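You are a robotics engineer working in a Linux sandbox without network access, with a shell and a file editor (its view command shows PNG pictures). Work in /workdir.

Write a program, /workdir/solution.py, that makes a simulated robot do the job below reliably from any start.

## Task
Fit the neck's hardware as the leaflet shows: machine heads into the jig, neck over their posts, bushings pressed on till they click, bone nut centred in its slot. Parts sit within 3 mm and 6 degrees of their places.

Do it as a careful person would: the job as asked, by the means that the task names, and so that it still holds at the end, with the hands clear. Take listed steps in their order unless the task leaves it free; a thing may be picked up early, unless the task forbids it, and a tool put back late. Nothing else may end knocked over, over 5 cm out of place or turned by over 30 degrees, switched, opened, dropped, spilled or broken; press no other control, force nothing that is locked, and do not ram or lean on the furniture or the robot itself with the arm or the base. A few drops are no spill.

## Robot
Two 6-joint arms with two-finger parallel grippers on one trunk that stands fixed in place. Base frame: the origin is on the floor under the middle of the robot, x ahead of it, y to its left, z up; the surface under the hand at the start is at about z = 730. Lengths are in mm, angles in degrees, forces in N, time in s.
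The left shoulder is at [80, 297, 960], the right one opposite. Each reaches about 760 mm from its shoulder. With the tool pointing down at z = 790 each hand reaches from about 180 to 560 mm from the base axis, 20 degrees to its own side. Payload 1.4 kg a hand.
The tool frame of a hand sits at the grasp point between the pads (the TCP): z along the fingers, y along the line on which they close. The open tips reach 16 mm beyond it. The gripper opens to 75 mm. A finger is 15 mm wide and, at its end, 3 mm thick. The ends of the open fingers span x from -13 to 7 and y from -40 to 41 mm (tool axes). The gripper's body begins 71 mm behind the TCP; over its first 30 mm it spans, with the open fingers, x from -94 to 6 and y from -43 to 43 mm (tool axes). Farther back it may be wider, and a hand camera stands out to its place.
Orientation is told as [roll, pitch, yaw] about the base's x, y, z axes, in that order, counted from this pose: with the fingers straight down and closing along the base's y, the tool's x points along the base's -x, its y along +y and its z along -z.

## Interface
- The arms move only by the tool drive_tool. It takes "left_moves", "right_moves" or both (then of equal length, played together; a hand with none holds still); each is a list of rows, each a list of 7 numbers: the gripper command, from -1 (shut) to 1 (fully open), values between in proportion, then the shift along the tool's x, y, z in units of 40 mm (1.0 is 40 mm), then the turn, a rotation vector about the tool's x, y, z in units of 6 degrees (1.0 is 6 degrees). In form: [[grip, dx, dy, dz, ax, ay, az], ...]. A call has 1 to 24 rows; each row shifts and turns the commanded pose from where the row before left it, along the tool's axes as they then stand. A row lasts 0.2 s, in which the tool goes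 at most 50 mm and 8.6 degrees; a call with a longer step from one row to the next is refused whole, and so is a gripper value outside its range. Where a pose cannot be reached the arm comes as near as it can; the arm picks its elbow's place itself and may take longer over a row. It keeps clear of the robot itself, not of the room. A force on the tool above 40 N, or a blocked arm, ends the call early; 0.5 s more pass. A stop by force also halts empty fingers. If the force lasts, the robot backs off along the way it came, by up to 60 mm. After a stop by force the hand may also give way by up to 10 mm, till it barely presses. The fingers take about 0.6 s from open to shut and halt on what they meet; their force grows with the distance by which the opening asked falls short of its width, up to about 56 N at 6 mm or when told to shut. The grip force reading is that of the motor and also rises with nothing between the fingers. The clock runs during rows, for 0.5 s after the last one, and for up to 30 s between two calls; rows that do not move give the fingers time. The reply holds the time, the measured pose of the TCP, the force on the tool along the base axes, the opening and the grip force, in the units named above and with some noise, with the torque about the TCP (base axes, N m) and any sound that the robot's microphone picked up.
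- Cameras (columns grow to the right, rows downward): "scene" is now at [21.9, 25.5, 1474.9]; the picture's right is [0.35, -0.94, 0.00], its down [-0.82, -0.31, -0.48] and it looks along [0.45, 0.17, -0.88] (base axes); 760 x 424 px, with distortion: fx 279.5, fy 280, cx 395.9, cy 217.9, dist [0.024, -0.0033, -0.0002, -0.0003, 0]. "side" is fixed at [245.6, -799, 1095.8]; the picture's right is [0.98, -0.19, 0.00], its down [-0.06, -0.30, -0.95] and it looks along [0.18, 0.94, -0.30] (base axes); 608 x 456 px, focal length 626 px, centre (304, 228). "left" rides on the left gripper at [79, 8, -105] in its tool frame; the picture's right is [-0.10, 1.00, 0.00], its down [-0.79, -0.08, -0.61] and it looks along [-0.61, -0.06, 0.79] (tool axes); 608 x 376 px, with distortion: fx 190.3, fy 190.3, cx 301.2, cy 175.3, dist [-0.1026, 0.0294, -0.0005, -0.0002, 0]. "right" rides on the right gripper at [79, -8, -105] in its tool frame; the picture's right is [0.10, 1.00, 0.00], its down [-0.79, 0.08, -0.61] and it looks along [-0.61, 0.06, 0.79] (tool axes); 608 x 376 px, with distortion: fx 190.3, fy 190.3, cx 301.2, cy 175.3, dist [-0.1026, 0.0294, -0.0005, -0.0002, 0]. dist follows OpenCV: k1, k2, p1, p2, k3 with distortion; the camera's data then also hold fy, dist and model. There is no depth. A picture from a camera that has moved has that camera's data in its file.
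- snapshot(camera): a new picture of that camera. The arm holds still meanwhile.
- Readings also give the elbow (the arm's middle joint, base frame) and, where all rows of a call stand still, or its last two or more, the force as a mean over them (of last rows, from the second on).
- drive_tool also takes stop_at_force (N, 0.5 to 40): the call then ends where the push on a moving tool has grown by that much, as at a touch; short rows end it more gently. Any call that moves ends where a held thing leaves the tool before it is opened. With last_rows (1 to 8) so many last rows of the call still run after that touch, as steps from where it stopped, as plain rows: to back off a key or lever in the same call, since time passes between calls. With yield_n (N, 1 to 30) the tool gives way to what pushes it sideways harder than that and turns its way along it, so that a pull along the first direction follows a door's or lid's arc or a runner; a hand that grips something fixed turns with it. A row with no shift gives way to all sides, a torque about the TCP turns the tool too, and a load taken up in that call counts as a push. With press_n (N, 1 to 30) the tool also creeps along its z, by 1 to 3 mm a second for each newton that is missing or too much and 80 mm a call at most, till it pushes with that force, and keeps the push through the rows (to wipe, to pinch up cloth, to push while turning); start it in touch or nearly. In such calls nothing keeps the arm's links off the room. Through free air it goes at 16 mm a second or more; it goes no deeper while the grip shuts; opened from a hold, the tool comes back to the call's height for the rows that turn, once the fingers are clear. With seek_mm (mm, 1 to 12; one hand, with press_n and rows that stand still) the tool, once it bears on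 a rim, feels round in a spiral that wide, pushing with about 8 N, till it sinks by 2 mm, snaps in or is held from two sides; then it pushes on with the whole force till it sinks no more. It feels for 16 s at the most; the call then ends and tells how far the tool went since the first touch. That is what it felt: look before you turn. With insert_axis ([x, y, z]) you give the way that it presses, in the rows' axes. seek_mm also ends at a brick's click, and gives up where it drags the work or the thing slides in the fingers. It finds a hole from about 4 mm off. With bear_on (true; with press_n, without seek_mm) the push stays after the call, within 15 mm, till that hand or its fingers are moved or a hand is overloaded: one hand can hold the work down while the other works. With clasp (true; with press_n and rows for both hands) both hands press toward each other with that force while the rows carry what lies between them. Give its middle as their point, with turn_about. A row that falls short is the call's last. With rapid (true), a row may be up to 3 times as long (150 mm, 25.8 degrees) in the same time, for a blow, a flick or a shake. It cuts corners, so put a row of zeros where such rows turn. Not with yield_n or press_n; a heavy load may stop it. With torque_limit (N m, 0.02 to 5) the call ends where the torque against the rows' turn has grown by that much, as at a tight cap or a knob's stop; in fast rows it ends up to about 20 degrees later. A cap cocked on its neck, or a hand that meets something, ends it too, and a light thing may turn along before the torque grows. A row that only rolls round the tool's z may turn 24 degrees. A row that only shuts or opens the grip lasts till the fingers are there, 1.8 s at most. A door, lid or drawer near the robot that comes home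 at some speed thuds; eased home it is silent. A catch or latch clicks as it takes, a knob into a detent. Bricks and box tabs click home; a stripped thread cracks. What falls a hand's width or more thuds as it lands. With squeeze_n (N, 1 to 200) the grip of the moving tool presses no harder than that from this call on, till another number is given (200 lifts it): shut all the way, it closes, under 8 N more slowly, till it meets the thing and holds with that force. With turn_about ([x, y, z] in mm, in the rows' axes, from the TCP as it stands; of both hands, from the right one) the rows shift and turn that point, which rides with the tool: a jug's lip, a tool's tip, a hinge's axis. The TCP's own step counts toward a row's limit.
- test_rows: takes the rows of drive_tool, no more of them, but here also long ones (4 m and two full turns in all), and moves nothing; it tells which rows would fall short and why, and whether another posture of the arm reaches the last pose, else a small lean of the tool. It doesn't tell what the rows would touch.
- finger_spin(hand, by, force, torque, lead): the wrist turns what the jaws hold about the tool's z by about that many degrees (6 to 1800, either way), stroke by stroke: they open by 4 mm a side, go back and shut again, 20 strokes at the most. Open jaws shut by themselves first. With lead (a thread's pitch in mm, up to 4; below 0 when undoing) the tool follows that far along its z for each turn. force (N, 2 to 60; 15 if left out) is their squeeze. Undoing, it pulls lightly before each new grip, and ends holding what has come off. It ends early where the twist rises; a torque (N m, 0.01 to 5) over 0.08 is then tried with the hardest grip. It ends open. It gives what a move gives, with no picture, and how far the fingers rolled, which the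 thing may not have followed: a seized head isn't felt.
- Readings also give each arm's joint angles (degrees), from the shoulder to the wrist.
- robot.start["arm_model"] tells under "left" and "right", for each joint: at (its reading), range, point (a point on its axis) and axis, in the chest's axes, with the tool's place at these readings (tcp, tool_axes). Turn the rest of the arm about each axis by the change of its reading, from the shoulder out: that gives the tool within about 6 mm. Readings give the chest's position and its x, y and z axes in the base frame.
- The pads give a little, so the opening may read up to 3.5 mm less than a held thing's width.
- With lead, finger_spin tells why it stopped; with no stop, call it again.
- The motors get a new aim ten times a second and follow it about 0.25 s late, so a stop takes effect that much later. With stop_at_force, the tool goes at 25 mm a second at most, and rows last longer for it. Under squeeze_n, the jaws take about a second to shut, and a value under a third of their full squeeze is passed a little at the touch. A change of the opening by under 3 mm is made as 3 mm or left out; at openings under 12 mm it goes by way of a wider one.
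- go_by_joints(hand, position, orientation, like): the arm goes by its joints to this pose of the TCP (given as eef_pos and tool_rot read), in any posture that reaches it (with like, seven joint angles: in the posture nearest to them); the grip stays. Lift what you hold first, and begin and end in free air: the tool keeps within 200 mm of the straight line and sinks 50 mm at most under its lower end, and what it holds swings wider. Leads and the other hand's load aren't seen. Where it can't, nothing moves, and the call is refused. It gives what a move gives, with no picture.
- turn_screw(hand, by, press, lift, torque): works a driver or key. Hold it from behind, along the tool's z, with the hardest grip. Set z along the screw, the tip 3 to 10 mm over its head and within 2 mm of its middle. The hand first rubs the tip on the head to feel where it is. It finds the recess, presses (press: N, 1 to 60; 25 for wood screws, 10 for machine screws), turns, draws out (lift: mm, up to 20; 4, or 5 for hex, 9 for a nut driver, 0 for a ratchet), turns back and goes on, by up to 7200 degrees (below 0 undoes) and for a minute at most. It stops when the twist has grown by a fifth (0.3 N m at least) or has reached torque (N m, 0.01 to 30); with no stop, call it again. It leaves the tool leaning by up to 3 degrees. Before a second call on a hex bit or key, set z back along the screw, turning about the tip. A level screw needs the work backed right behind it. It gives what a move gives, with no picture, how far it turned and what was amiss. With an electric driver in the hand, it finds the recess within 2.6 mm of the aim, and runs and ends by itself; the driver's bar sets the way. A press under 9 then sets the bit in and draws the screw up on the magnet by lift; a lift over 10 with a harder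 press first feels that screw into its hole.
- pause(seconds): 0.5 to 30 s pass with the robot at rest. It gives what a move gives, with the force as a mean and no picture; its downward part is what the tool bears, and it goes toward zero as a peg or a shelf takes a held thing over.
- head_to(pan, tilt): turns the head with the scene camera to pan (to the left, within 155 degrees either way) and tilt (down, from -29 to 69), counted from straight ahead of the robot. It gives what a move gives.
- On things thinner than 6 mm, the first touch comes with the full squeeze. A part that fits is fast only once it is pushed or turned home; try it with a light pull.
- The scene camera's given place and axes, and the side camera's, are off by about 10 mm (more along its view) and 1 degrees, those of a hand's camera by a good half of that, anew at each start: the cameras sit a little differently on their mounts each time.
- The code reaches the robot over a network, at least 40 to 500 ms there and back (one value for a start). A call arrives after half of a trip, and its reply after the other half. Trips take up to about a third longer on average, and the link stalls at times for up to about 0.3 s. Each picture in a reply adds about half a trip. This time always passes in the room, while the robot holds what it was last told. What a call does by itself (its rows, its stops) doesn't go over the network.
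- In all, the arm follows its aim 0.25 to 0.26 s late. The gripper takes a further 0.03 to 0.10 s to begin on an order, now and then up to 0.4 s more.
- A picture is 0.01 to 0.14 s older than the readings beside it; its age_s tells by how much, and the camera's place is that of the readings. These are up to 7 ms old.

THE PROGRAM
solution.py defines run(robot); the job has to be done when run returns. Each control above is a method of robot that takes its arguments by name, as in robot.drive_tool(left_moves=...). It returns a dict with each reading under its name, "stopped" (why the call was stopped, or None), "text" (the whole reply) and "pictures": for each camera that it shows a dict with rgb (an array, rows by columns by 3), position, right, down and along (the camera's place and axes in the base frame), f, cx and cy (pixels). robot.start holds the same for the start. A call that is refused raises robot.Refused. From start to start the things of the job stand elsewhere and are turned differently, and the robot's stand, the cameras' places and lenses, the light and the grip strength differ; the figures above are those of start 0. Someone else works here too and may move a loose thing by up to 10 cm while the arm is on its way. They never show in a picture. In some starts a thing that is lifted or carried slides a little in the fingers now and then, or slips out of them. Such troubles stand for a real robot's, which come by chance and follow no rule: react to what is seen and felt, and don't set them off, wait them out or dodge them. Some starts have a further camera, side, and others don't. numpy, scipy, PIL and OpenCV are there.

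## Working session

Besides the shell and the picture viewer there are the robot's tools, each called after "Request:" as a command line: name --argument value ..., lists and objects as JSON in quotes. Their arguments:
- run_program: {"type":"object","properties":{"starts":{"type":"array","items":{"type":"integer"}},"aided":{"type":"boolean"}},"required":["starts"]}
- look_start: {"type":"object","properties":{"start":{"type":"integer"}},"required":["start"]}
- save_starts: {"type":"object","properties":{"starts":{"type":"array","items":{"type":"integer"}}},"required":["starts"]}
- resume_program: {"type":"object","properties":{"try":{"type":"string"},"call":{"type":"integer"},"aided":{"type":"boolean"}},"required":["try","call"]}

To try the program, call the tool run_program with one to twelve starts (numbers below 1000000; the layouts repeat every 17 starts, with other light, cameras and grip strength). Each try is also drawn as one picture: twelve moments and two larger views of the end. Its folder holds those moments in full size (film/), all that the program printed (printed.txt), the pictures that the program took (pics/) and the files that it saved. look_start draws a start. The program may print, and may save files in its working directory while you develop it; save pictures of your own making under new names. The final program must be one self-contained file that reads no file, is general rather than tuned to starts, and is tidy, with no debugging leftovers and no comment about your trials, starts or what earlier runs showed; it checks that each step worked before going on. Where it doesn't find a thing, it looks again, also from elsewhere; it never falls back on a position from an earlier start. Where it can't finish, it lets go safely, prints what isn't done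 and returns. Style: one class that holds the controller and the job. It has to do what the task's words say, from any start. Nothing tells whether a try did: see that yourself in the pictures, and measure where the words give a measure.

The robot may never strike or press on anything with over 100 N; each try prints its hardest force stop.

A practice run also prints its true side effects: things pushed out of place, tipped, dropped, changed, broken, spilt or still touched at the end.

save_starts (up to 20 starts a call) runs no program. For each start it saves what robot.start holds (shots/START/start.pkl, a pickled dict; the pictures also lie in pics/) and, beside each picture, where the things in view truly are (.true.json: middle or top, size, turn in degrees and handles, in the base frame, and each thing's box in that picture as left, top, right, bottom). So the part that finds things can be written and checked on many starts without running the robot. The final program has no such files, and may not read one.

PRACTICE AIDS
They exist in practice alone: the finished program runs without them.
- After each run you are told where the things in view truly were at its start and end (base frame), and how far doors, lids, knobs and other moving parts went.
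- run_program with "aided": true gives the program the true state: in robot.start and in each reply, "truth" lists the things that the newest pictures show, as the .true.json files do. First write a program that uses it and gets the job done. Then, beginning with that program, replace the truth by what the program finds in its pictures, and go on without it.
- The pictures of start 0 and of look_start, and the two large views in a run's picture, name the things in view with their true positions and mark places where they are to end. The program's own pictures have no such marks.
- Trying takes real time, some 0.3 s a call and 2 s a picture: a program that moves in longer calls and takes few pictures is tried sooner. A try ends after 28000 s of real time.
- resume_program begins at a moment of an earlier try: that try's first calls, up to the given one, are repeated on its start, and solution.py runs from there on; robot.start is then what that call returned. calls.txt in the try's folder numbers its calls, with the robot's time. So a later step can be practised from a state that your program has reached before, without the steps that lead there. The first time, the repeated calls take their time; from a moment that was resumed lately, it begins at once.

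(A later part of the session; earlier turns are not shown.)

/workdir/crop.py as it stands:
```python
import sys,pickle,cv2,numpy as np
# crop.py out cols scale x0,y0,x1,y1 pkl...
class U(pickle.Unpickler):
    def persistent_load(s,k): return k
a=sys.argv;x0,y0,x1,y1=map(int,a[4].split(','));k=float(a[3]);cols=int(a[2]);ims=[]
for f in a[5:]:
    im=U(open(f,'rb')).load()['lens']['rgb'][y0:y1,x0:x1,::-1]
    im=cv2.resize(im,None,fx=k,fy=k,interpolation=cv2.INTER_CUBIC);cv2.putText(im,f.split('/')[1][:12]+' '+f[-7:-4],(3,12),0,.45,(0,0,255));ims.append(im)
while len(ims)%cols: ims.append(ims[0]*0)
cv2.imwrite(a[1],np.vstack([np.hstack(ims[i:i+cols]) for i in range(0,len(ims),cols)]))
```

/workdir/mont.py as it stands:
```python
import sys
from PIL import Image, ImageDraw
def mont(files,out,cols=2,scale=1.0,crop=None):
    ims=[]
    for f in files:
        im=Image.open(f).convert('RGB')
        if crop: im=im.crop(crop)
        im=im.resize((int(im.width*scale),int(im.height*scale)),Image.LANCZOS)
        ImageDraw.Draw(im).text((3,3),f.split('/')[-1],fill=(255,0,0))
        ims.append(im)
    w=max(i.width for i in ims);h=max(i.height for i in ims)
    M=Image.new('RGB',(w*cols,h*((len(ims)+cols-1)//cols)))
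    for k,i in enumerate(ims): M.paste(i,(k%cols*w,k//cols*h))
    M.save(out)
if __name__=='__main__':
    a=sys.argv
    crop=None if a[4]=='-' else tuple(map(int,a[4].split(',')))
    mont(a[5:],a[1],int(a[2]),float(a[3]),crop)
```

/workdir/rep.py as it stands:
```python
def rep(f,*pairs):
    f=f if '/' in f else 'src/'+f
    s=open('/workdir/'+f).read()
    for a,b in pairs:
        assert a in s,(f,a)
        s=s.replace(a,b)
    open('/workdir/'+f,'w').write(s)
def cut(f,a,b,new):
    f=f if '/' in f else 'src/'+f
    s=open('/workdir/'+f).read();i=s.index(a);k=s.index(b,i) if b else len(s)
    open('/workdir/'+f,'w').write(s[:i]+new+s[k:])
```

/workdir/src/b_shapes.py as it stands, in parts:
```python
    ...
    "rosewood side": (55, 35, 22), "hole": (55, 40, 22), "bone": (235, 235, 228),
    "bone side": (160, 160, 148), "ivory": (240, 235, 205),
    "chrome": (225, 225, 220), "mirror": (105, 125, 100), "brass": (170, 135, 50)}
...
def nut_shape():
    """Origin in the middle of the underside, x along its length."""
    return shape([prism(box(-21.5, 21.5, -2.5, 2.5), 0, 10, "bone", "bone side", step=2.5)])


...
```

Request:
resume_program --try "022_start9" --call 216 --aided true

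```text
start 9: the program ran to its end; ended at 1000 s after 374 calls; force stops 0; side effects: neck bone is still touched; picture: runs/024_start9/film.png
truly, at the start (base frame, mm): maple guitar neck middle [276.0, 97.0, 765.0], turned -90.0 degrees; treble machine head middle [370.0, 27.0, 757.0], turned -86.0 degrees; treble machine head middle [370.0, -24.0, 757.0], turned -95.0 degrees; treble machine head middle [370.0, -79.0, 757.0], turned -88.0 degrees; bass machine head middle [375.0, -135.0, 757.0], turned 138.0 degrees; bass machine head middle [280.0, -285.0, 753.0], turned 172.0 degrees; bass machine head middle [357.0, -235.0, 757.0], turned -74.0 degrees; bone string nut middle [373.0, 220.0, 752.0], turned -90.0 degrees; brass bushing middle [352.0, 162.0, 752.0], turned 90.0 degrees; brass bushing middle [352.0, 122.0, 752.0], turned 90.0 degrees; brass bushing middle [352.0, 82.0, 752.0], turned 90.0 degrees; brass bushing middle [394.0, 162.0, 752.0], turned 90.0 degrees; brass bushing middle [394.0, 122.0, 752.0], turned 90.0 degrees; brass bushing middle [394.0, 82.0, 752.0], turned 90.0 degrees; green job board middle [394.0, 100.0, 741.0], turned -90.0 degrees; headstock jig middle [490.0, 106.0, 758.0], turned -90.0 degrees
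truly, at the end (base frame, mm): maple guitar neck middle [489.0, 97.0, 777.0], turned -90.0 degrees; treble machine head middle [453.0, -145.0, 772.0], turned -89.0 degrees; treble machine head middle [454.0, -182.0, 772.0], turned -90.0 degrees; treble machine head middle [453.0, -108.0, 772.0], turned -90.0 degrees; bass machine head middle [528.0, -182.0, 772.0], turned -90.0 degrees; bass machine head middle [527.0, -145.0, 772.0], turned -90.0 degrees; bass machine head middle [527.0, -108.0, 772.0], turned -91.0 degrees; bone string nut middle [392.0, 39.0, 760.0], turned -75.0 degrees; brass bushing middle [469.0, -143.0, 778.0], turned 42.0 degrees; brass bushing middle [469.0, -106.0, 778.0], turned 60.0 degrees; brass bushing middle [512.0, -180.0, 778.0], turned 60.0 degrees; brass bushing middle [470.0, -180.0, 778.0], turned 45.0 degrees; brass bushing middle [511.0, -143.0, 778.0], turned 62.0 degrees; brass bushing middle [511.0, -106.0, 778.0], turned 60.0 degrees; green job board middle [394.0, 100.0, 741.0], turned -90.0 degrees; headstock jig middle [490.0, 106.0, 758.0], turned -90.0 degrees

    ~~~~~~^^
  File "solution.py", line 1467, in work
    self.fit("the nut", lambda: self.nut, self.neck, NUT_SEAT)
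    ~~~~~~~~^^^^^^^^^^^^^^^^^^^^^^^^^^^^^^^^^^^^^^^^^^^^^^^^^^
  File "solution.py", line 1390, in fit
    if self.carry_on(choose(), base, seat):
       ~~~~~~~~~~~~~^^^^^^^^^^^^^^^^^^^^^^
  File "solution.py", line 1564, in carry_on
    if s.troubles>=globals().get('MAXTROUBLE',99): raise KeyError('too much trouble: %s'%e)
                                                   ^^^^^^^^^^^^^^^^^^^^^^^^^^^^^^^^^^^^^^^^
KeyError: 'too much trouble: a nut does not go into its place'
```

```bash
cd /workdir; grep -E "MARK|PLAN|TROUBLE|CARRIED|release|!!|trim|push|PRESSED" runs/024_start9/log.txt | cut -c1-150 | sed 's/kicks.*//' | head -120
```

```text
MARK carry call=216 t=386.5
PLAN bush19 [386.9 97.5 747.9 y0.1 l0.0] right from [385.1 95.7 767.5 y45 t20] to bass9 [499.8 -92.3 793.5 y15 t20] cpu 0.5
    trim 0.3 -> [0.02 0.13] yaw -0.24 0 
    trim 0.6 -> [0.39 0.43] yaw 0.08 0 
    trim 1.1 -> [-0.21  0.26] yaw -0.01 2 
   release bush19 on bass9 [0.1 -0.3 22.7 y-30.0 l0.4] w 13.6
CARRIED bush19 True
MARK press call=242 t=438.6
    trim 1.3 -> [-0.34 -0.17] yaw -0.03 1 
   !! None ['heard: snap']
   push 25 [23. 58. 59. 51. 88. -7.] [503.5 -89.8 802.9 y30 t15] moved [ 0.37 -0.09 -0.97 -0.1   0.22 -0.03] clicks 1
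PRESSED bush19 err [-0.4 -0.  -1. ] true bras [511.0, -106.0, 779.0] y60.0 l0
MARK carry call=251 t=454.3
PLAN bush15 [343.9 97.2 747.9 y0.1 l0.0] right from [342.9 96.2 767.7 y45 t15] to bass11 [500.5 -166.3 793.6 y15 t15] cpu 0.5
    trim 2.5 -> [0.34 0.24] yaw -0.09 2 
    trim 2.3 -> [-0.27  0.17] yaw -0.13 2 
    trim 0.6 -> [-0.26 -0.34] yaw -0.10 1 
   release bush15 on bass11 [0.5 0.2 22.5 y-30.1 l0.6] w 13.6
CARRIED bush15 True
MARK press call=274 t=495.7
    trim 0.4 -> [-0.3   0.19] yaw -0.01 0 
   !! None ['heard: snap']
   push 25 [15. 51. 73. 44. 90. -1.] [503.9 -164.9 802.6 y15 t15] moved [-0.43  0.78 -0.57  0.01 -0.05  0.02] clicks 2
PRESSED bush15 err [ 0.5  0.1 -1. ] true bras [511.0, -180.0, 779.0] y60.0 l0
MARK carry call=284 t=511.4
PLAN bush18 [386.5 137.9 747.8 y0.0 l0.0] right from [384.7 136.1 767.5 y45 t20] to bass14 [499.7 -129.5 793.4 y15 t20] cpu 0.3
    trim 1.8 -> [0.32 0.39] yaw -0.11 5 
    trim 1.4 -> [-0.18  0.04] yaw -0.06 3 
    trim 0.5 -> [-0.05  0.18] yaw -0.09 7 
   release bush18 on bass14 [0.8 -0.7 23.5 y-30.3 l0.5] w 13.6
CARRIED bush18 True
MARK press call=321 t=572.2
    trim 2.2 -> [0.48 0.29] yaw 0.04 2 
   !! None ['heard: snap']
   push 25 [19. 54. 66. 48. 90.  3.] [504.0 -128.7 802.7 y15 t15] moved [-0.31  0.59 -1.03  0.03 -0.1   0.07] clicks 3
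PRESSED bush18 err [ 0.1  0.1 -5. ] true bras [511.0, -143.0, 783.0] y62.0 l3
MARK carry call=331 t=588.7
PLAN bush17 [343.6 137.7 747.8 y0.0 l0.0] right from [342.3 135.5 767.5 y60 t20] to treb10 [457.9 -93.3 793.5 y30 t20] cpu 0.3
    trim 1.2 -> [-0.1  -0.24] yaw -0.22 3 
    trim 1.5 -> [-0.35  0.03] yaw 0.22 5 
   release bush17 on treb10 [-0.7 -0.4 22.7 y150.1 l0.4] w 12.9
CARRIED bush17 True
MARK press call=356 t=631.8
    trim 0.5 -> [0.22 0.26] yaw -0.20 0 
   !! None ['heard: snap']
   push 25 [25. 48. 78. 42. 88. -5.] [461.8 -91.4 803.1 y30 t15] moved [-0.17  0.52 -1.09 -0.12  0.31  0.06] clicks 4
PRESSED bush17 err [-0.3 -0.2 -1. ] true bras [469.0, -106.0, 779.0] y59.0 l0
MARK carry call=365 t=647.0
PLAN bush20 [386.1 178.3 747.8 y0.0 l0.0] right from [383.9 174.4 766.8 y60 t30] to treb12 [455.6 -167.2 792.8 y15 t30] cpu 0.3
    trim 1.0 -> [-0.2  0.7] yaw -0.03 1 
    trim 0.9 -> [0.09 0.21] yaw 0.10 2 
   release bush20 on treb12 [-1.4 -0.1 23.0 y135.1 l0.3] w 12.9
CARRIED bush20 True
MARK press call=388 t=688.4
    trim 0.4 -> [ 0.06 -0.3 ] yaw 0.13 0 
   !! None ['heard: snap']
   push 25 [16. 42. 88. 38. 90.  0.] [462.2 -164.6 802.7 y15 t15] moved [-0.04 -0.95 -1.02 -0.06  0.17 -0.1 ] clicks 5
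PRESSED bush20 err [-0.8  0.2 -1. ] true bras [470.0, -180.0, 779.0] y45.0 l0
MARK carry call=397 t=704.7
PLAN bush16 [343.5 178.1 747.8 y0.0 l0.0] right from [341.7 175.1 767.2 y60 t25] to treb13 [456.7 -129.9 793.2 y15 t25] cpu 0.3
    trim 0.4 -> [ 0.17 -0.36] yaw 0.06 0 
    trim 1.7 -> [-0.08  0.32] yaw 0.16 5 
    trim 2.0 -> [-0.41  0.2 ] yaw 0.13 5 
    trim 0.6 -> [-0.44  0.24] yaw 0.06 6 
   release bush16 on treb13 [-1.5 -1.0 22.8 y135.1 l1.0] w 12.9
CARRIED bush16 True
MARK press call=434 t=763.0
    trim 1.2 -> [ 0.52 -0.12] yaw 0.03 2 
   !! None ['heard: snap']
   push 25 [21. 45. 83. 41. 91.  5.] [461.5 -127.9 802.9 y15 t15] moved [ 0.14 -0.37 -1.04 -0.06  0.19 -0.05] clicks 6
PRESSED bush16 err [ 0.2  0.1 -1. ] true bras [469.0, -143.0, 779.0] y42.0 l0
MARK carry call=444 t=780.3
PLAN nut8 [363.4 234.3 747.8 y0.5 l0.0] left from [366.4 234.3 769.9 y0 t10] to boar5 [387.4 54.9 761.9 y15 t10] cpu 1.9
    trim 3.0 -> [-0.55 -0.47] yaw -0.09 1 
    trim 1.7 -> [-0.31 -0.02] yaw -0.02 8 
    trim 0.1 -> [0.12 0.01] yaw -0.03 0 
    trim 2.3 -> [ 0.15 -0.44] yaw 0.12 6 
    trim 0.8 -> [-0.23 -0.16] yaw -0.05 1 
    trim 0.5 -> [-0.19  0.45] yaw -0.20 1 
    trim 0.7 -> [0.1  0.24] yaw -0.13 4 
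    trim 1.8 -> [ 0.22 -0.55] yaw 0.15 8 
    trim 1.0 -> [-0.24 -0.17] yaw 0.02 5 
    trim 1.4 -> [0.08 0.08] yaw 0.11 3 
    trim 2.0 -> [-0.16 -0.25] yaw 0.18 7 
    trim 0.9 -> [ 0.18 -0.28] yaw 0.13 5 
    trim 3.7 -> [ 0.51 -0.55] yaw -0.05 8 
    trim 0.7 -> [-0.26 -0.02] yaw -0.08 8 
    trim 2.2 -> [-0.11 -0.1 ] yaw 0.17 5 
    trim 1.5 -> [-0.29 -0.12] yaw 0.05 6 
    trim 0.3 -> [-0.28 -0.04] yaw 0.00 0 
    trim 3.2 -> [0.74 1.27] yaw -0.14 8 
    trim 0.4 -> [-0.04  0.51] yaw -0.26 0 
TROUBLE a nut does not go into its place
    if s.troubles>=globals().get('MAXTROUBLE',99): raise KeyError('too much trouble: %s'%e)
MARK end call=590 t=1000.1
```

```bash
cd /workdir && sed -n '/call=444/,/TROUBLE/p' runs/024_start9/log.txt | grep -v "match boar" | cut -c1-160 | sed 's/kicks.*//' | head -48; N=$(sed -n '/call=444/,/TROUBLE/p' runs/024_start9/log.txt | grep -m1 VIEW | cut -d' ' -f2); F=""; G=""; for i in 1 2 4 6; do F="$F runs/024_start9/im/$(printf %03d $((N+i))).jpg"; G="$G runs/024_start9/im/$(printf %03d $((N+i))).pkl"; done; python mont.py v/b.png 4 1.95 500,200,700,400 $F;  python crop.py v/c.png 4 3.9 250,100,350,200 $G; python mont.py v/b.png 1 1 - v/b.png v/c.png
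```

```text
MARK carry call=444 t=780.3
PLAN nut8 [363.4 234.3 747.8 y0.5 l0.0] left from [366.4 234.3 769.9 y0 t10] to boar5 [387.4 54.9 761.9 y15 t10] cpu 1.9
    moved 17 short [-0.02  0.01 -0.49  0.43  0.27  0.1 ] [ 0.2 -1.   2.1] F [1.0, -0.2, 0.4]
    moved 12 short [ 0.07 -0.34  0.25  0.03 -0.05 -0.05] [-1.  -0.3  1. ] F [0.2, 0.3, -0.8]
VIEW 108 left t=792.3 call=449 cpu=34 [367.4 234.9 824.1 y1 t10]
    match nut8 [0.98] [106.] surp 0.3 [ 0.05 -0.28  0.01  0.03  0.01 -0.55]
      nut8 True [-21.0 119.9 8.0 y-0.1 l0.0] err [ 0.  -0.1 -0. ] true bone [373.0, 220.0, 752.0] y-90.0 l0
    moved 5 short [ 0.16  0.2  -0.37  0.22 -0.07  0.03] [ 0.7 -1.4  0.1] F [1.0, -0.5, -0.9]
VIEW 109 left t=795.5 call=451 cpu=35 [374.0 232.1 788.3 y0 t13]
    match nut8 [0.93] [79.] surp 0.5 [ 0.16  0.28 -0.01  0.   -0.08  0.08]
      nut8 True [-20.9 120.1 8.0 y-0.0 l0.1] err [0.1 0.1 0. ] true bone [373.0, 220.0, 752.0] y-90.0 l0
    trim 3.0 -> [-0.55 -0.47] yaw -0.09 1 
    moved 10 short [-0.07  0.2   0.12 -0.26  0.02 -0.01] [-0.3  0.6 -1.6] F [0.8, 0.7, -0.5]
   in hand nut8 [0.97 0.27 1.07]
    fingers 0 -> 3.8
    moved 5 short [-0.05 -0.05  0.04  0.22 -0.02 -0.  ] [-0.9  0.5  0.1] F [1.1, -0.2, -0.6]
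VIEW 110 left t=804.9 call=456 cpu=36 [366.9 232.2 790.8 y0 t11]
    match nut8 [0.59] [46.] surp 0.3 [ 0.08  0.16  0.03  0.    0.05 -0.19]
    match nut8 [0.84] [50.] surp 1.6 [ 5.96  0.21  2.75 -1.47 -3.56  0.8 ]
      nut8 True [-14.1 120.0 30.6 y0.8 l4.1] err [5.6 0.1 2.5] true bone [374.0, 220.0, 772.0] y-90.0 l0
    moved 16 short [ 0.16  0.19  0.08 -0.16  0.2   0.28] [-0.7 -0.5 -1.8] F [-0.7, 0.1, -1.1]
VIEW 111 left t=811.8 call=459 cpu=37 [383.5 51.6 786.7 y14 t7]
    match nut8 [0.82] [51.] surp 0.4 [-0.01 -0.03  0.33 -0.5  -0.84 -0.21]
      nut8 True [0.2 -61.0 25.7 y14.8 l1.0] err [5.2 1.  3.7] true bone [389.0, 38.0, 766.0] y-76.0 l4
    moved 5 short [-0.11  0.39  0.15  0.25 -0.05  0.03] [-2.2  2.3 -3.4] F [-0.5, 0.7, 0.1]
VIEW 112 left t=815.1 call=461 cpu=38 [388.2 47.8 770.7 y15 t7]
    match nut8 [0.83] [51.] surp 0.2 [-0.13  0.02  0.46 -0.21 -0.56  0.14]
      nut8 True [5.1 -64.7 11.1 y15.1 l2.3] err [4.9 0.4 3.1] true bone [394.0, 35.0, 752.0] y-76.0 l3
    trim 1.7 -> [-0.31 -0.02] yaw -0.02 8 
VIEW 113 left t=825.9 call=470 cpu=38 [387.9 48.9 771.0 y14 t7]
    match nut8 [0.83] [51.] surp 0.2 [-0.16 -0.01  0.49 -0.12 -0.51 -0.02]
      nut8 True [4.5 -63.3 11.7 y15.1 l2.6] err [5.3 0.7 3.7] true bone [393.0, 36.0, 752.0] y-76.0 l3
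    trim 0.1 -> [0.12 0.01] yaw -0.03 0 
    moved 6 short [-0.06  1.05  0.05 -0.05  0.01  0.  ] [-2.7  2.5 -8. ] F [-1.4, 1.2, 2.7]
    moved 4 short [-0.09 -0.13 -0.01  0.14 -0.   -0.01] [0.3 0.6 1.1] F [0.0, 0.1, 0.0]
    moved 4 short [-0.13  0.03  0.25  0.23 -0.01  0.13] [-1.5  2.1 -1. ] F [-0.1, 0.4, -0.5]
VIEW 114 left t=833.8 call=474 cpu=39 [388.3 48.1 767.3 y14 t6]
    match nut8 [0.83] [51.] surp 0.1 [-0.13 -0.02  0.32 -0.09 -0.34 -0.04]
      nut8 True [4.6 -64.0 8.4 y14.8 l1.8] err [4.4 1.  4.4] true bone [394.0, 35.0, 748.0] y-76.0 l4
    trim 2.3 -> [ 0.15 -0.44] yaw 0.12 6 
VIEW 115 left t=841.9 call=481 cpu=40 [387.4 50.1 767.9 y14 t6]
    match nut8 [0.83] [51.] surp 0.1 [-0.07 -0.02  0.2  -0.06 -0.28 -0.05]
      nut8 True [2.9 -62.8 9.1 y14.7 l1.6] err [4.7 0.3 4.1] true bone [392.0, 37.0, 749.0] y-76.0 l5
    trim 0.8 -> [-0.23 -0.16] yaw -0.05 1 
    moved 5 short [-0.13  1.13  0.06 -0.07 -0.09 -0.1 ] [-2.7  2.9 -8.6] F [-0.6, 0.3, 4.1]
    moved 4 short [-0.02 -0.24  0.27 -0.18  0.01  0.07] [0.  0.2 0.7] F [0.0, 0.9, -0.4]
    moved 4 short [-0.05  0.08 -0.03  0.07 -0.11 -0.21] [-0.3  0.4 -0.4] F [-0.5, -0.1, -0.6]
VIEW 116 left t=850.8 call=486 cpu=41 [388.4 49.9 766.1 y15 t5]
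```

View /workdir/v/b.png

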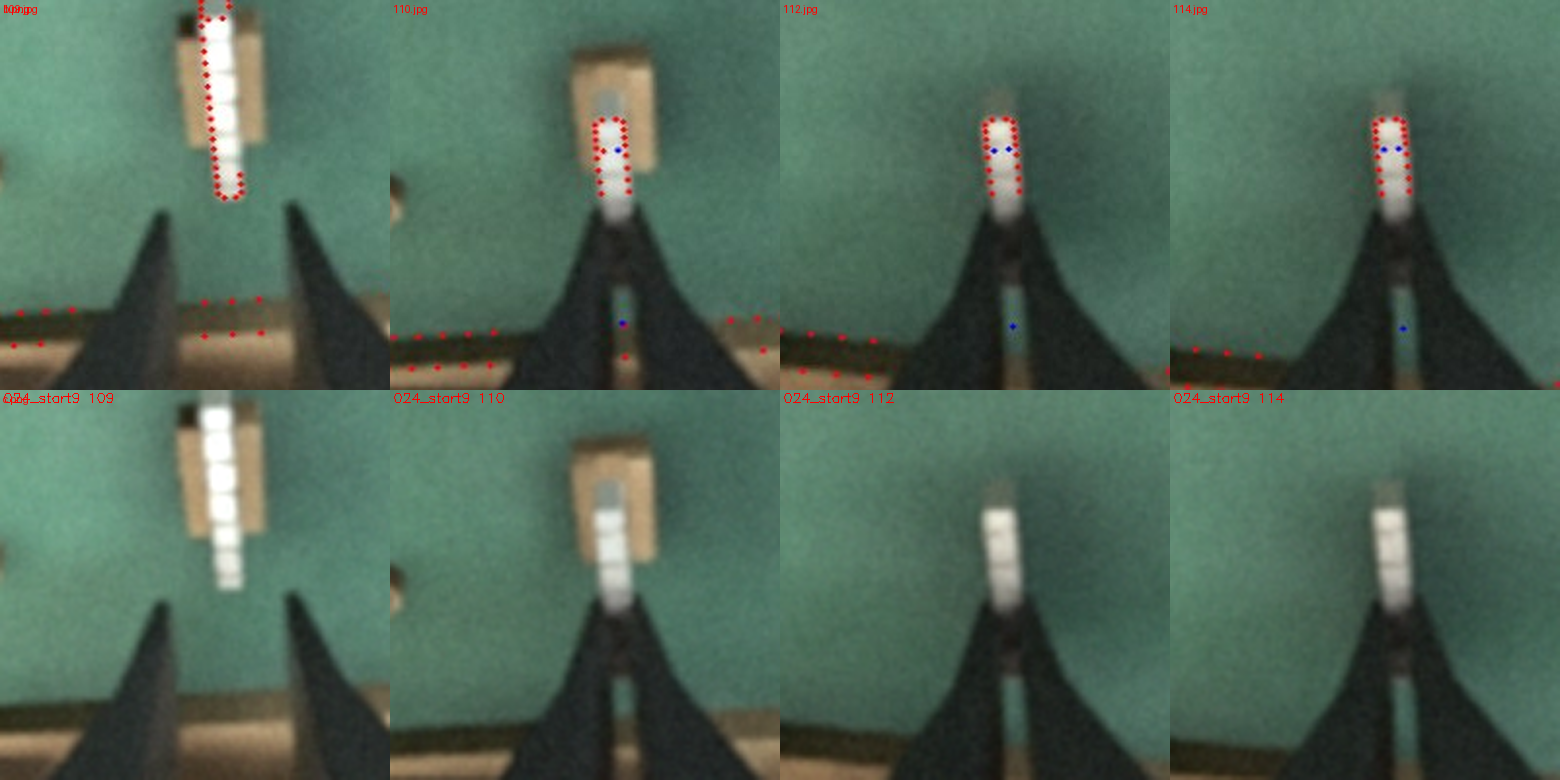

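```bash
cd /workdir && cat > t.py <<'E'
from rep import *
rep('b_shapes.py',('0, 10, "bone", "bone side", step=2.5)','0, 10, "chrome", "mirror", "top", 2.5)'),('"bone side": (160, 160, 148), ',''))
E
python t.py; cat > t.py <<'E'
import numpy as np
np.set_printoptions(suppress=True,linewidth=200,precision=2)
R=[l.split() for l in open('runs/024_start9/kicks.txt')]
for hand in('right','left'):
  a=np.array([[float(x) for x in r[:9]] for r in R if r[9]==hand])
  for jn in range(3):
    k,d=a[:,jn],a[:,3+jn]
    print(hand,jn+3,'zero-kick moves rms %.3f'%d[k==0].std())
    for s in(1,-1):
        m=k*s>0;o=np.argsort(k[m]*s);print('  ',s,' '.join('%.2f:%.2f'%(x*s,y*s) for x,y in zip(k[m][o],d[m][o])))
E
python t.py
```

```text
right 3 zero-kick moves rms 0.037
   1 1.49:0.02 1.50:0.03 1.54:0.10 1.54:0.01 1.60:0.03 1.64:0.22 1.68:-0.00 1.73:-0.01 1.73:-0.03 1.76:0.49 1.83:0.00 1.86:0.00 1.93:0.01 1.95:-0.02 1.97:0.21 1.97:0.00 1.99:0.09 1.99:0.02 2.02:0.59 2.06:0.03 2.11:-0.01 2.24:-0.05 2.26:0.33 2.27:0.01 2.29:0.66 2.33:0.02 2.41:0.28 2.42:0.47 2.48:0.01 2.49:0.63 2.51:0.31 2.54:0.14 2.62:0.63
   -1 1.47:-0.10 1.72:0.40 1.74:0.27 1.76:0.24 1.78:0.08 1.85:0.30 1.89:0.38 1.90:0.11 1.93:0.01 1.99:0.48 2.01:0.23 2.51:0.49 2.86:0.73
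right 4 zero-kick moves rms 0.044
   1 1.48:0.01 1.50:-0.00 1.58:0.21 1.59:0.13 1.65:0.17 1.75:0.29 1.76:0.10 1.83:0.22 1.85:0.31 1.95:0.09 1.96:0.11 2.01:0.21 2.07:0.10 2.13:0.22 2.15:0.17 2.16:0.32 2.30:0.39 2.32:0.40 2.35:0.48 2.47:0.41
   -1 1.41:0.11 1.49:0.02 1.53:0.08 1.55:0.19 1.58:0.12 1.67:0.10 1.69:0.12 1.70:0.30 1.75:0.17 1.77:0.18 1.90:0.22 1.91:0.30 2.01:0.31 2.05:0.21 2.06:0.30 2.07:0.29 2.70:0.82 2.99:0.59
right 5 zero-kick moves rms 0.042
   1 2.60:0.61
   -1 3.13:0.80
left 3 zero-kick moves rms 0.055
   1 0.93:-0.10 1.03:0.13 1.38:-0.10 1.42:0.23 1.46:-0.01 1.47:0.08 1.51:0.08 1.51:-0.02 1.58:0.55 1.59:-0.09 1.69:0.48 1.71:-0.02 1.71:0.12 1.75:0.09 1.77:0.09 1.77:-0.01 1.81:0.15 1.90:0.36 1.90:0.22 1.95:-0.01 1.98:-0.01 2.02:0.84 2.12:0.11 2.16:0.03 2.24:0.09 2.32:0.10 2.40:0.30 2.45:-0.02 2.45:0.07 2.52:0.40 2.56:-0.02 2.65:0.60 2.69:0.03 2.74:-0.02 2.80:0.67 2.80:0.02 2.94:0.00
   -1 0.99:0.02 1.35:0.03 1.42:0.10 1.46:0.10 1.59:0.10 1.62:0.11 1.64:0.46 1.66:0.11 1.74:0.01 1.75:0.02 1.77:0.38 1.77:0.17 1.84:0.01 1.88:0.32 1.88:0.31 1.90:0.16 1.93:0.23 1.96:0.28 1.99:0.12 2.01:0.54 2.05:0.06 2.07:0.35 2.10:0.18 2.12:0.04 2.31:0.39 2.45:0.36 2.66:0.41 2.86:0.61 3.29:0.11 3.63:1.03
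left 4 zero-kick moves rms 0.041
   1 1.53:0.02 1.60:0.03 1.64:0.09 1.73:0.20 1.75:0.12 1.89:0.20 1.91:0.21 1.94:0.30 1.97:0.12 1.99:0.29 2.02:0.40 2.04:0.21 2.10:0.27 2.33:0.42 2.37:0.07 2.38:0.12 2.43:0.49 2.44:0.39 2.48:0.20 2.57:0.22 2.64:0.50 2.75:0.32 2.79:0.58 2.79:0.10 2.82:0.52 2.84:0.01 2.84:0.07 2.88:0.48 3.02:0.61 3.03:0.17 3.06:0.22 3.20:0.12 3.49:0.19 3.54:0.20 3.66:0.39 3.78:0.11 3.93:0.14 4.05:0.20 4.21:0.02 4.44:0.20 4.44:0.18 4.71:0.21 4.89:0.48 4.95:0.23
   -1 1.30:0.01 1.42:0.12 1.47:0.20 1.49:0.21 1.49:0.01 1.61:0.31 1.66:0.01 1.66:0.20 1.66:0.09 1.67:0.11 1.67:0.08 1.69:0.19 1.73:0.21 1.73:0.22 1.77:0.27 1.80:0.02 1.82:0.33 1.86:0.38 1.91:0.27 1.93:-0.12 2.04:0.41 2.07:0.52 2.21:0.40 2.37:0.01 2.38:0.02 2.50:0.47 2.59:0.40 2.93:0.70 3.02:0.80
left 5 zero-kick moves rms 0.024
   1 1.63:0.40 1.86:0.59 1.91:0.29
   -1 1.88:-0.01 2.13:0.20
```

```bash
cd /workdir && cat dev/x5.py | head -70; grep -iE "pull|jig" runs/016_start8/log.txt | cut -c1-220 | head -30
```

```text
def script(j):
    from_truth(j);L,R=j.hands
    for hand in j.hands: j.calibrate_camera(hand,j.view(hand.camera,j.robot.start['pictures'][hand.name]))
    def look(h,*more):
        v=j.view(h.camera);r=j.match(v,[j.board,j.jig,j.neck])
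        if r.lesson is not None: j.learn(*r.lesson)
        P('    neck',desc(j.place(j.neck)),'jig',desc(j.place(j.jig)),tru(j,'neck'),tru(j,'jig'))
        return v
    def press(h,point,forces,lean=0):
        for f in forces:
            place,J,_=j.true_tool(h,h.q);r=place[:3,3]-h.pivots[0];r[2]=0;F=f*(r/np.linalg.norm(r)*np.tan(lean*DEG)-UP)
            d=J.T@np.r_[F,np.cross(place[:3,:3]@point,F)]/STIFFNESS;c=h.q+h.lag.mean(0)+d
            ok=j.command(h,[c]*3);j.state(h,f'press {f} {d/DEG} {six(gap(h.aim,j.pose_read(h)))}')
            if not ok: return
        j.command(h,[h.q+h.lag.mean(0)+d*k for k in(.6,.3,0,0)])
    P(j.robot.test_rows(left_moves=[[1,0,0,1,0,0,0],[1,-12,0,0,0,0,0]]))
    P(j.robot.test_rows(left_moves=[[1,0,0,1,0,0,0]]))
    P(j.robot.test_rows(left_moves=[[1,6,-4,2,0,0,0]]))
    N=j.place(j.neck)
    j.move(R,pose(carry(N,[20,-20,130]),attitude(30,0)));look(R)
    for t in (20,12):
        A=turn((0,-t*DEG,0))@attitude(-90,0)
        def g(up): return pose(carry(j.place(j.neck),[0,248,16])-A[:,2]*(2+up),A)
        j.move(L,g(110));look(L);j.move(L,g(35),15);look(L);j.move(L,g(0),5);look(L);P('   err',six(gap(g(0),j.place(L))))
        j.attach(j.neck,L);j.set_fingers(L,0);j.state(L,'shut');j.doubt(j.neck,spread(1,(.3,5,.5)));look(L);look(R)
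        j.move(L,flat(0,0,25)@j.place(L),5);j.state(L,'lift');j.doubt(j.neck,spread(1,(2,5,.5)));look(L);look(R)
        j.move(L,flat(30,0,25)@j.place(L),20);j.move(L,flat(-30,0,-25)@j.place(L),20);j.state(L,'lift');j.doubt(j.neck,spread(1,(2,5,.5)));look(L);look(R)
        j.move(L,N@flat(0,0,-2)@invert(j.neck.local),5);j.state(L,'down');j.attach(j.neck,j.board);j.set_fingers(L,75);j.doubt(j.neck,spread(1,(1,5,.5)));look(L);j.move(L,g(60),10);look(R)
    j.move(R,pose((330,-420,930),attitude(-20,0)))
    h=L;h.lag=np.array([-FRICTION,FRICTION]);corner=np.array([5.85,0,16]);A=attitude(0,35)
    def g(up): return pose(carry(j.place(j.jig),[-25,37,16+up])-A@corner,A)
    j.set_fingers(h,37);j.move(h,g(90));look(h);j.move(h,g(40),8);look(h);P(h.q/DEG)
    q0=h.q;rec=[];rs=np.random.RandomState(0)
    for i in range(60):
        a=np.sign(q0-h.q+rs.randn(6)*.3*DEG)*rs.uniform(.9,2.0,6)*FRICTION*([1,1,0,0,0,0],[1,0,1,0,0,0],[1,1,1,1,1,1])[i%3];c=h.q+h.lag.mean(0);q=h.q
        j.command(h,[c+a,c,c]);rec.append((a,h.q-q,i%3))
    pickle.dump((rec,h.lag),open('rec.pkl','wb'))
    j.move(h,g(12),5);look(h);j.move(h,g(0),3);look(h);P('   err',six(gap(g(0),j.place(h))))
    j.set_fingers(h,0);j.state(h,'shut');J0=j.place(j.jig);H0=j.place(h)
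    for d in (20,40,60):
        j.move(h,flat(-d,0,-4)@H0,4);j.state(h,d);j.doubt(j.jig,LYING*[12,4,0,0,0,3]);look(h)
    j.follow(h,[h.q]);j.set_fingers(h,37);j.move(h,flat(0,0,40)@j.place(h),8);j.set_fingers(h,9);look(h)
    h.lag=np.array([-FRICTION,FRICTION]);A=attitude(-25,36)
    def g(up): return pose(carry(j.place(j.jig),[20,64,12+up])-A@corner,A)
    for lean in (0,15,25):
        j.move(h,g(20),8);j.move(h,g(-3),4);P(h.q/DEG);press(h,corner,[5,10,14,17,20,22,24,27],lean);j.doubt(j.jig,LYING*[3,3,0,0,0,1]);look(h)
    j.move(h,g(60),8)
{'stopped': None, 'text': 'left hand would fall short: row 2 (row 2: joint 4 at its end (1 is at the shoulder); short by 312.0 mm and 0.0 degrees; no clear posture reaches the last pose from here)', 'left hand would fall
{'stopped': None, 'text': 'every row is in reach', 'every row is in reach': '', 'truth': [{'name': 'maple guitar neck', 'centre': [426.0, 247.0, 765.0], 'size': [636.0, 74.0, 25.0], 'yaw': -90.0, 'tilt': 0, 'foot_top_z':
{'stopped': None, 'text': "left hand would fall short: row 1 (row 1: the arm would meet the robot's body; short by 15.0 mm and 0.0 degrees; no clear posture reaches the last pose from here)", 'left hand would fall short'
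   match ['board', 'jig', 'neck'] [0.87 0.92 0.72] [ 295.  709. 1040.] surp 1.7 [-14.89   5.29   1.72   1.17   1.97   2.76]
    neck [426.0 7.0 753.0 y0.0 l0.0] jig [640.1 6.8 739.0 y0.0 l0.0] [([426.0, 247.0, 765.0], -90.0, 0, [753.0, 778.0])] [([640.0, 256.0, 758.0], -90.0, 0, [739.0, 777.0])]
   match ['board', 'jig', 'neck'] [1.   0.99 0.84] [180. 580. 528.] surp 1.4 [ -3.35  -6.07 -12.05  -2.29   1.61  -0.2 ]
    neck [426.1 7.0 753.0 y-0.0 l0.0] jig [640.2 6.8 739.0 y0.0 l0.0] [([426.0, 247.0, 765.0], -90.0, 0, [753.0, 778.0])] [([640.0, 256.0, 758.0], -90.0, 0, [739.0, 777.0])]
   match ['board', 'jig', 'neck'] [1.   1.   0.92] [450. 678. 319.] surp 1.1 [ 1.14  1.36  1.02 -0.03 -0.05  0.26]
    neck [426.1 7.1 753.0 y-0.0 l0.0] jig [640.2 6.8 739.0 y0.0 l0.0] [([426.0, 247.0, 765.0], -90.0, 0, [753.0, 778.0])] [([640.0, 256.0, 758.0], -90.0, 0, [739.0, 777.0])]
   match ['board', 'jig', 'neck'] [0.95 0.97 0.76] [455. 481. 588.] surp 1.9 [ 0.27 -0.31  0.19 -0.03 -0.01 -0.06]
    neck [425.9 7.1 753.0 y-0.0 l0.0] jig [639.9 6.8 739.0 y0.0 l0.0] [([426.0, 247.0, 765.0], -90.0, 0, [753.0, 778.0])] [([640.0, 256.0, 758.0], -90.0, 0, [739.0, 777.0])]
   match ['board', 'jig', 'neck'] [0.94 0.96 0.77] [457. 600. 468.] surp 1.7 [ 0.1   0.03  0.05  0.04  0.04 -0.01]
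    neck [425.5 7.3 752.9 y-0.0 l0.1] jig [639.8 6.7 738.9 y-0.0 l0.0] [([426.0, 247.0, 765.0], -90.0, 0, [753.0, 778.0])] [([640.0, 256.0, 758.0], -90.0, 0, [739.0, 777.0])]
   match ['board', 'jig', 'neck'] [0.86 0.96 0.75] [227. 710. 870.] surp 2.3 [ 0.24  0.5   0.3   0.07 -0.04 -0.03]
    neck [425.2 7.1 753.1 y-0.0 l0.4] jig [639.9 6.6 738.9 y-0.0 l0.0] [([426.0, 247.0, 765.0], -90.0, 0, [753.0, 778.0])] [([640.0, 256.0, 758.0], -90.0, 0, [739.0, 777.0])]
   match ['board', 'jig', 'neck'] [1.   1.   0.95] [445. 873. 475.] surp 1.4 [ 0.48  0.19  1.29  0.01 -0.07  0.06]
    neck [407.7 7.9 763.0 y-0.3 l4.6] jig [639.8 6.6 738.9 y-0.0 l0.0] [([410.0, 248.0, 776.0], -90.0, 4, [760.0, 791.0])] [([640.0, 256.0, 758.0], -90.0, 0, [739.0, 777.0])]
   match ['board', 'jig', 'neck'] [0.83 0.93 0.77] [233. 711. 882.] surp 1.5 [-0.17  0.03  0.28  0.04  0.01 -0.01]
    neck [407.9 7.8 763.9 y-0.3 l4.1] jig [639.9 6.6 738.9 y-0.0 l0.0] [([410.0, 248.0, 776.0], -90.0, 4, [760.0, 791.0])] [([640.0, 256.0, 758.0], -90.0, 0, [739.0, 777.0])]
   match ['board', 'jig', 'neck'] [0.86 0.94 0.97] [207. 675. 468.] surp 2.3 [-0.55 -1.84 -1.33 -0.28  0.29 -0.2 ]
    neck [395.9 10.8 756.3 y-0.2 l6.3] jig [639.9 6.6 738.9 y-0.0 l0.0] [([399.0, 251.0, 768.0], -90.0, 6, [751.0, 786.0])] [([640.0, 256.0, 758.0], -90.0, 0, [739.0, 777.0])]
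   match ['board', 'jig', 'neck'] [0.82 0.94 0.72] [241. 710. 825.] surp 2.1 [ 0.2   0.05  0.02  0.01  0.   -0.02]
    neck [396.7 11.1 756.7 y-0.1 l6.2] jig [639.9 6.6 738.9 y-0.0 l0.0] [([399.0, 251.0, 768.0], -90.0, 6, [751.0, 786.0])] [([640.0, 255.0, 758.0], -90.0, 0, [739.0, 777.0])]
   match ['board', 'jig', 'neck'] [0.98 0.98 0.8 ] [450. 462. 566.] surp 1.4 [ 0.37  0.07 -0.05  0.05 -0.16 -0.01]
    neck [424.3 8.8 752.0 y0.2 l0.7] jig [639.9 6.6 738.9 y-0.0 l0.0] [([424.0, 248.0, 765.0], -90.0, 0, [753.0, 778.0])] [([640.0, 255.0, 758.0], -90.0, 0, [739.0, 777.0])]
   match ['board', 'jig', 'neck'] [0.87 0.96 0.76] [260. 707. 989.] surp 1.9 [-0.46  0.19  0.1   0.01  0.    0.04]
    neck [423.6 8.3 753.0 y0.1 l0.3] jig [639.9 6.5 738.9 y-0.0 l0.0] [([424.0, 248.0, 765.0], -90.0, 0, [753.0, 778.0])] [([640.0, 255.0, 758.0], -90.0, 0, [739.0, 777.0])]
   match ['board', 'jig', 'neck'] [1.   0.96 0.72] [468. 639. 515.] surp 1.3 [-0.99  1.27 -0.1   0.13  0.03  0.03]
    neck [423.7 8.3 752.9 y0.1 l0.3] jig [640.0 6.5 738.9 y-0.0 l0.0] [([424.0, 248.0, 765.0], -90.0, 0, [753.0, 778.0])] [([640.0, 255.0, 758.0], -90.0, 0, [739.0, 777.0])]
   match ['board', 'jig', 'neck'] [1.   1.   0.77] [488. 748. 573.] surp 1.3 [-0.08  1.38  0.32 -0.01 -0.03  0.18]
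```

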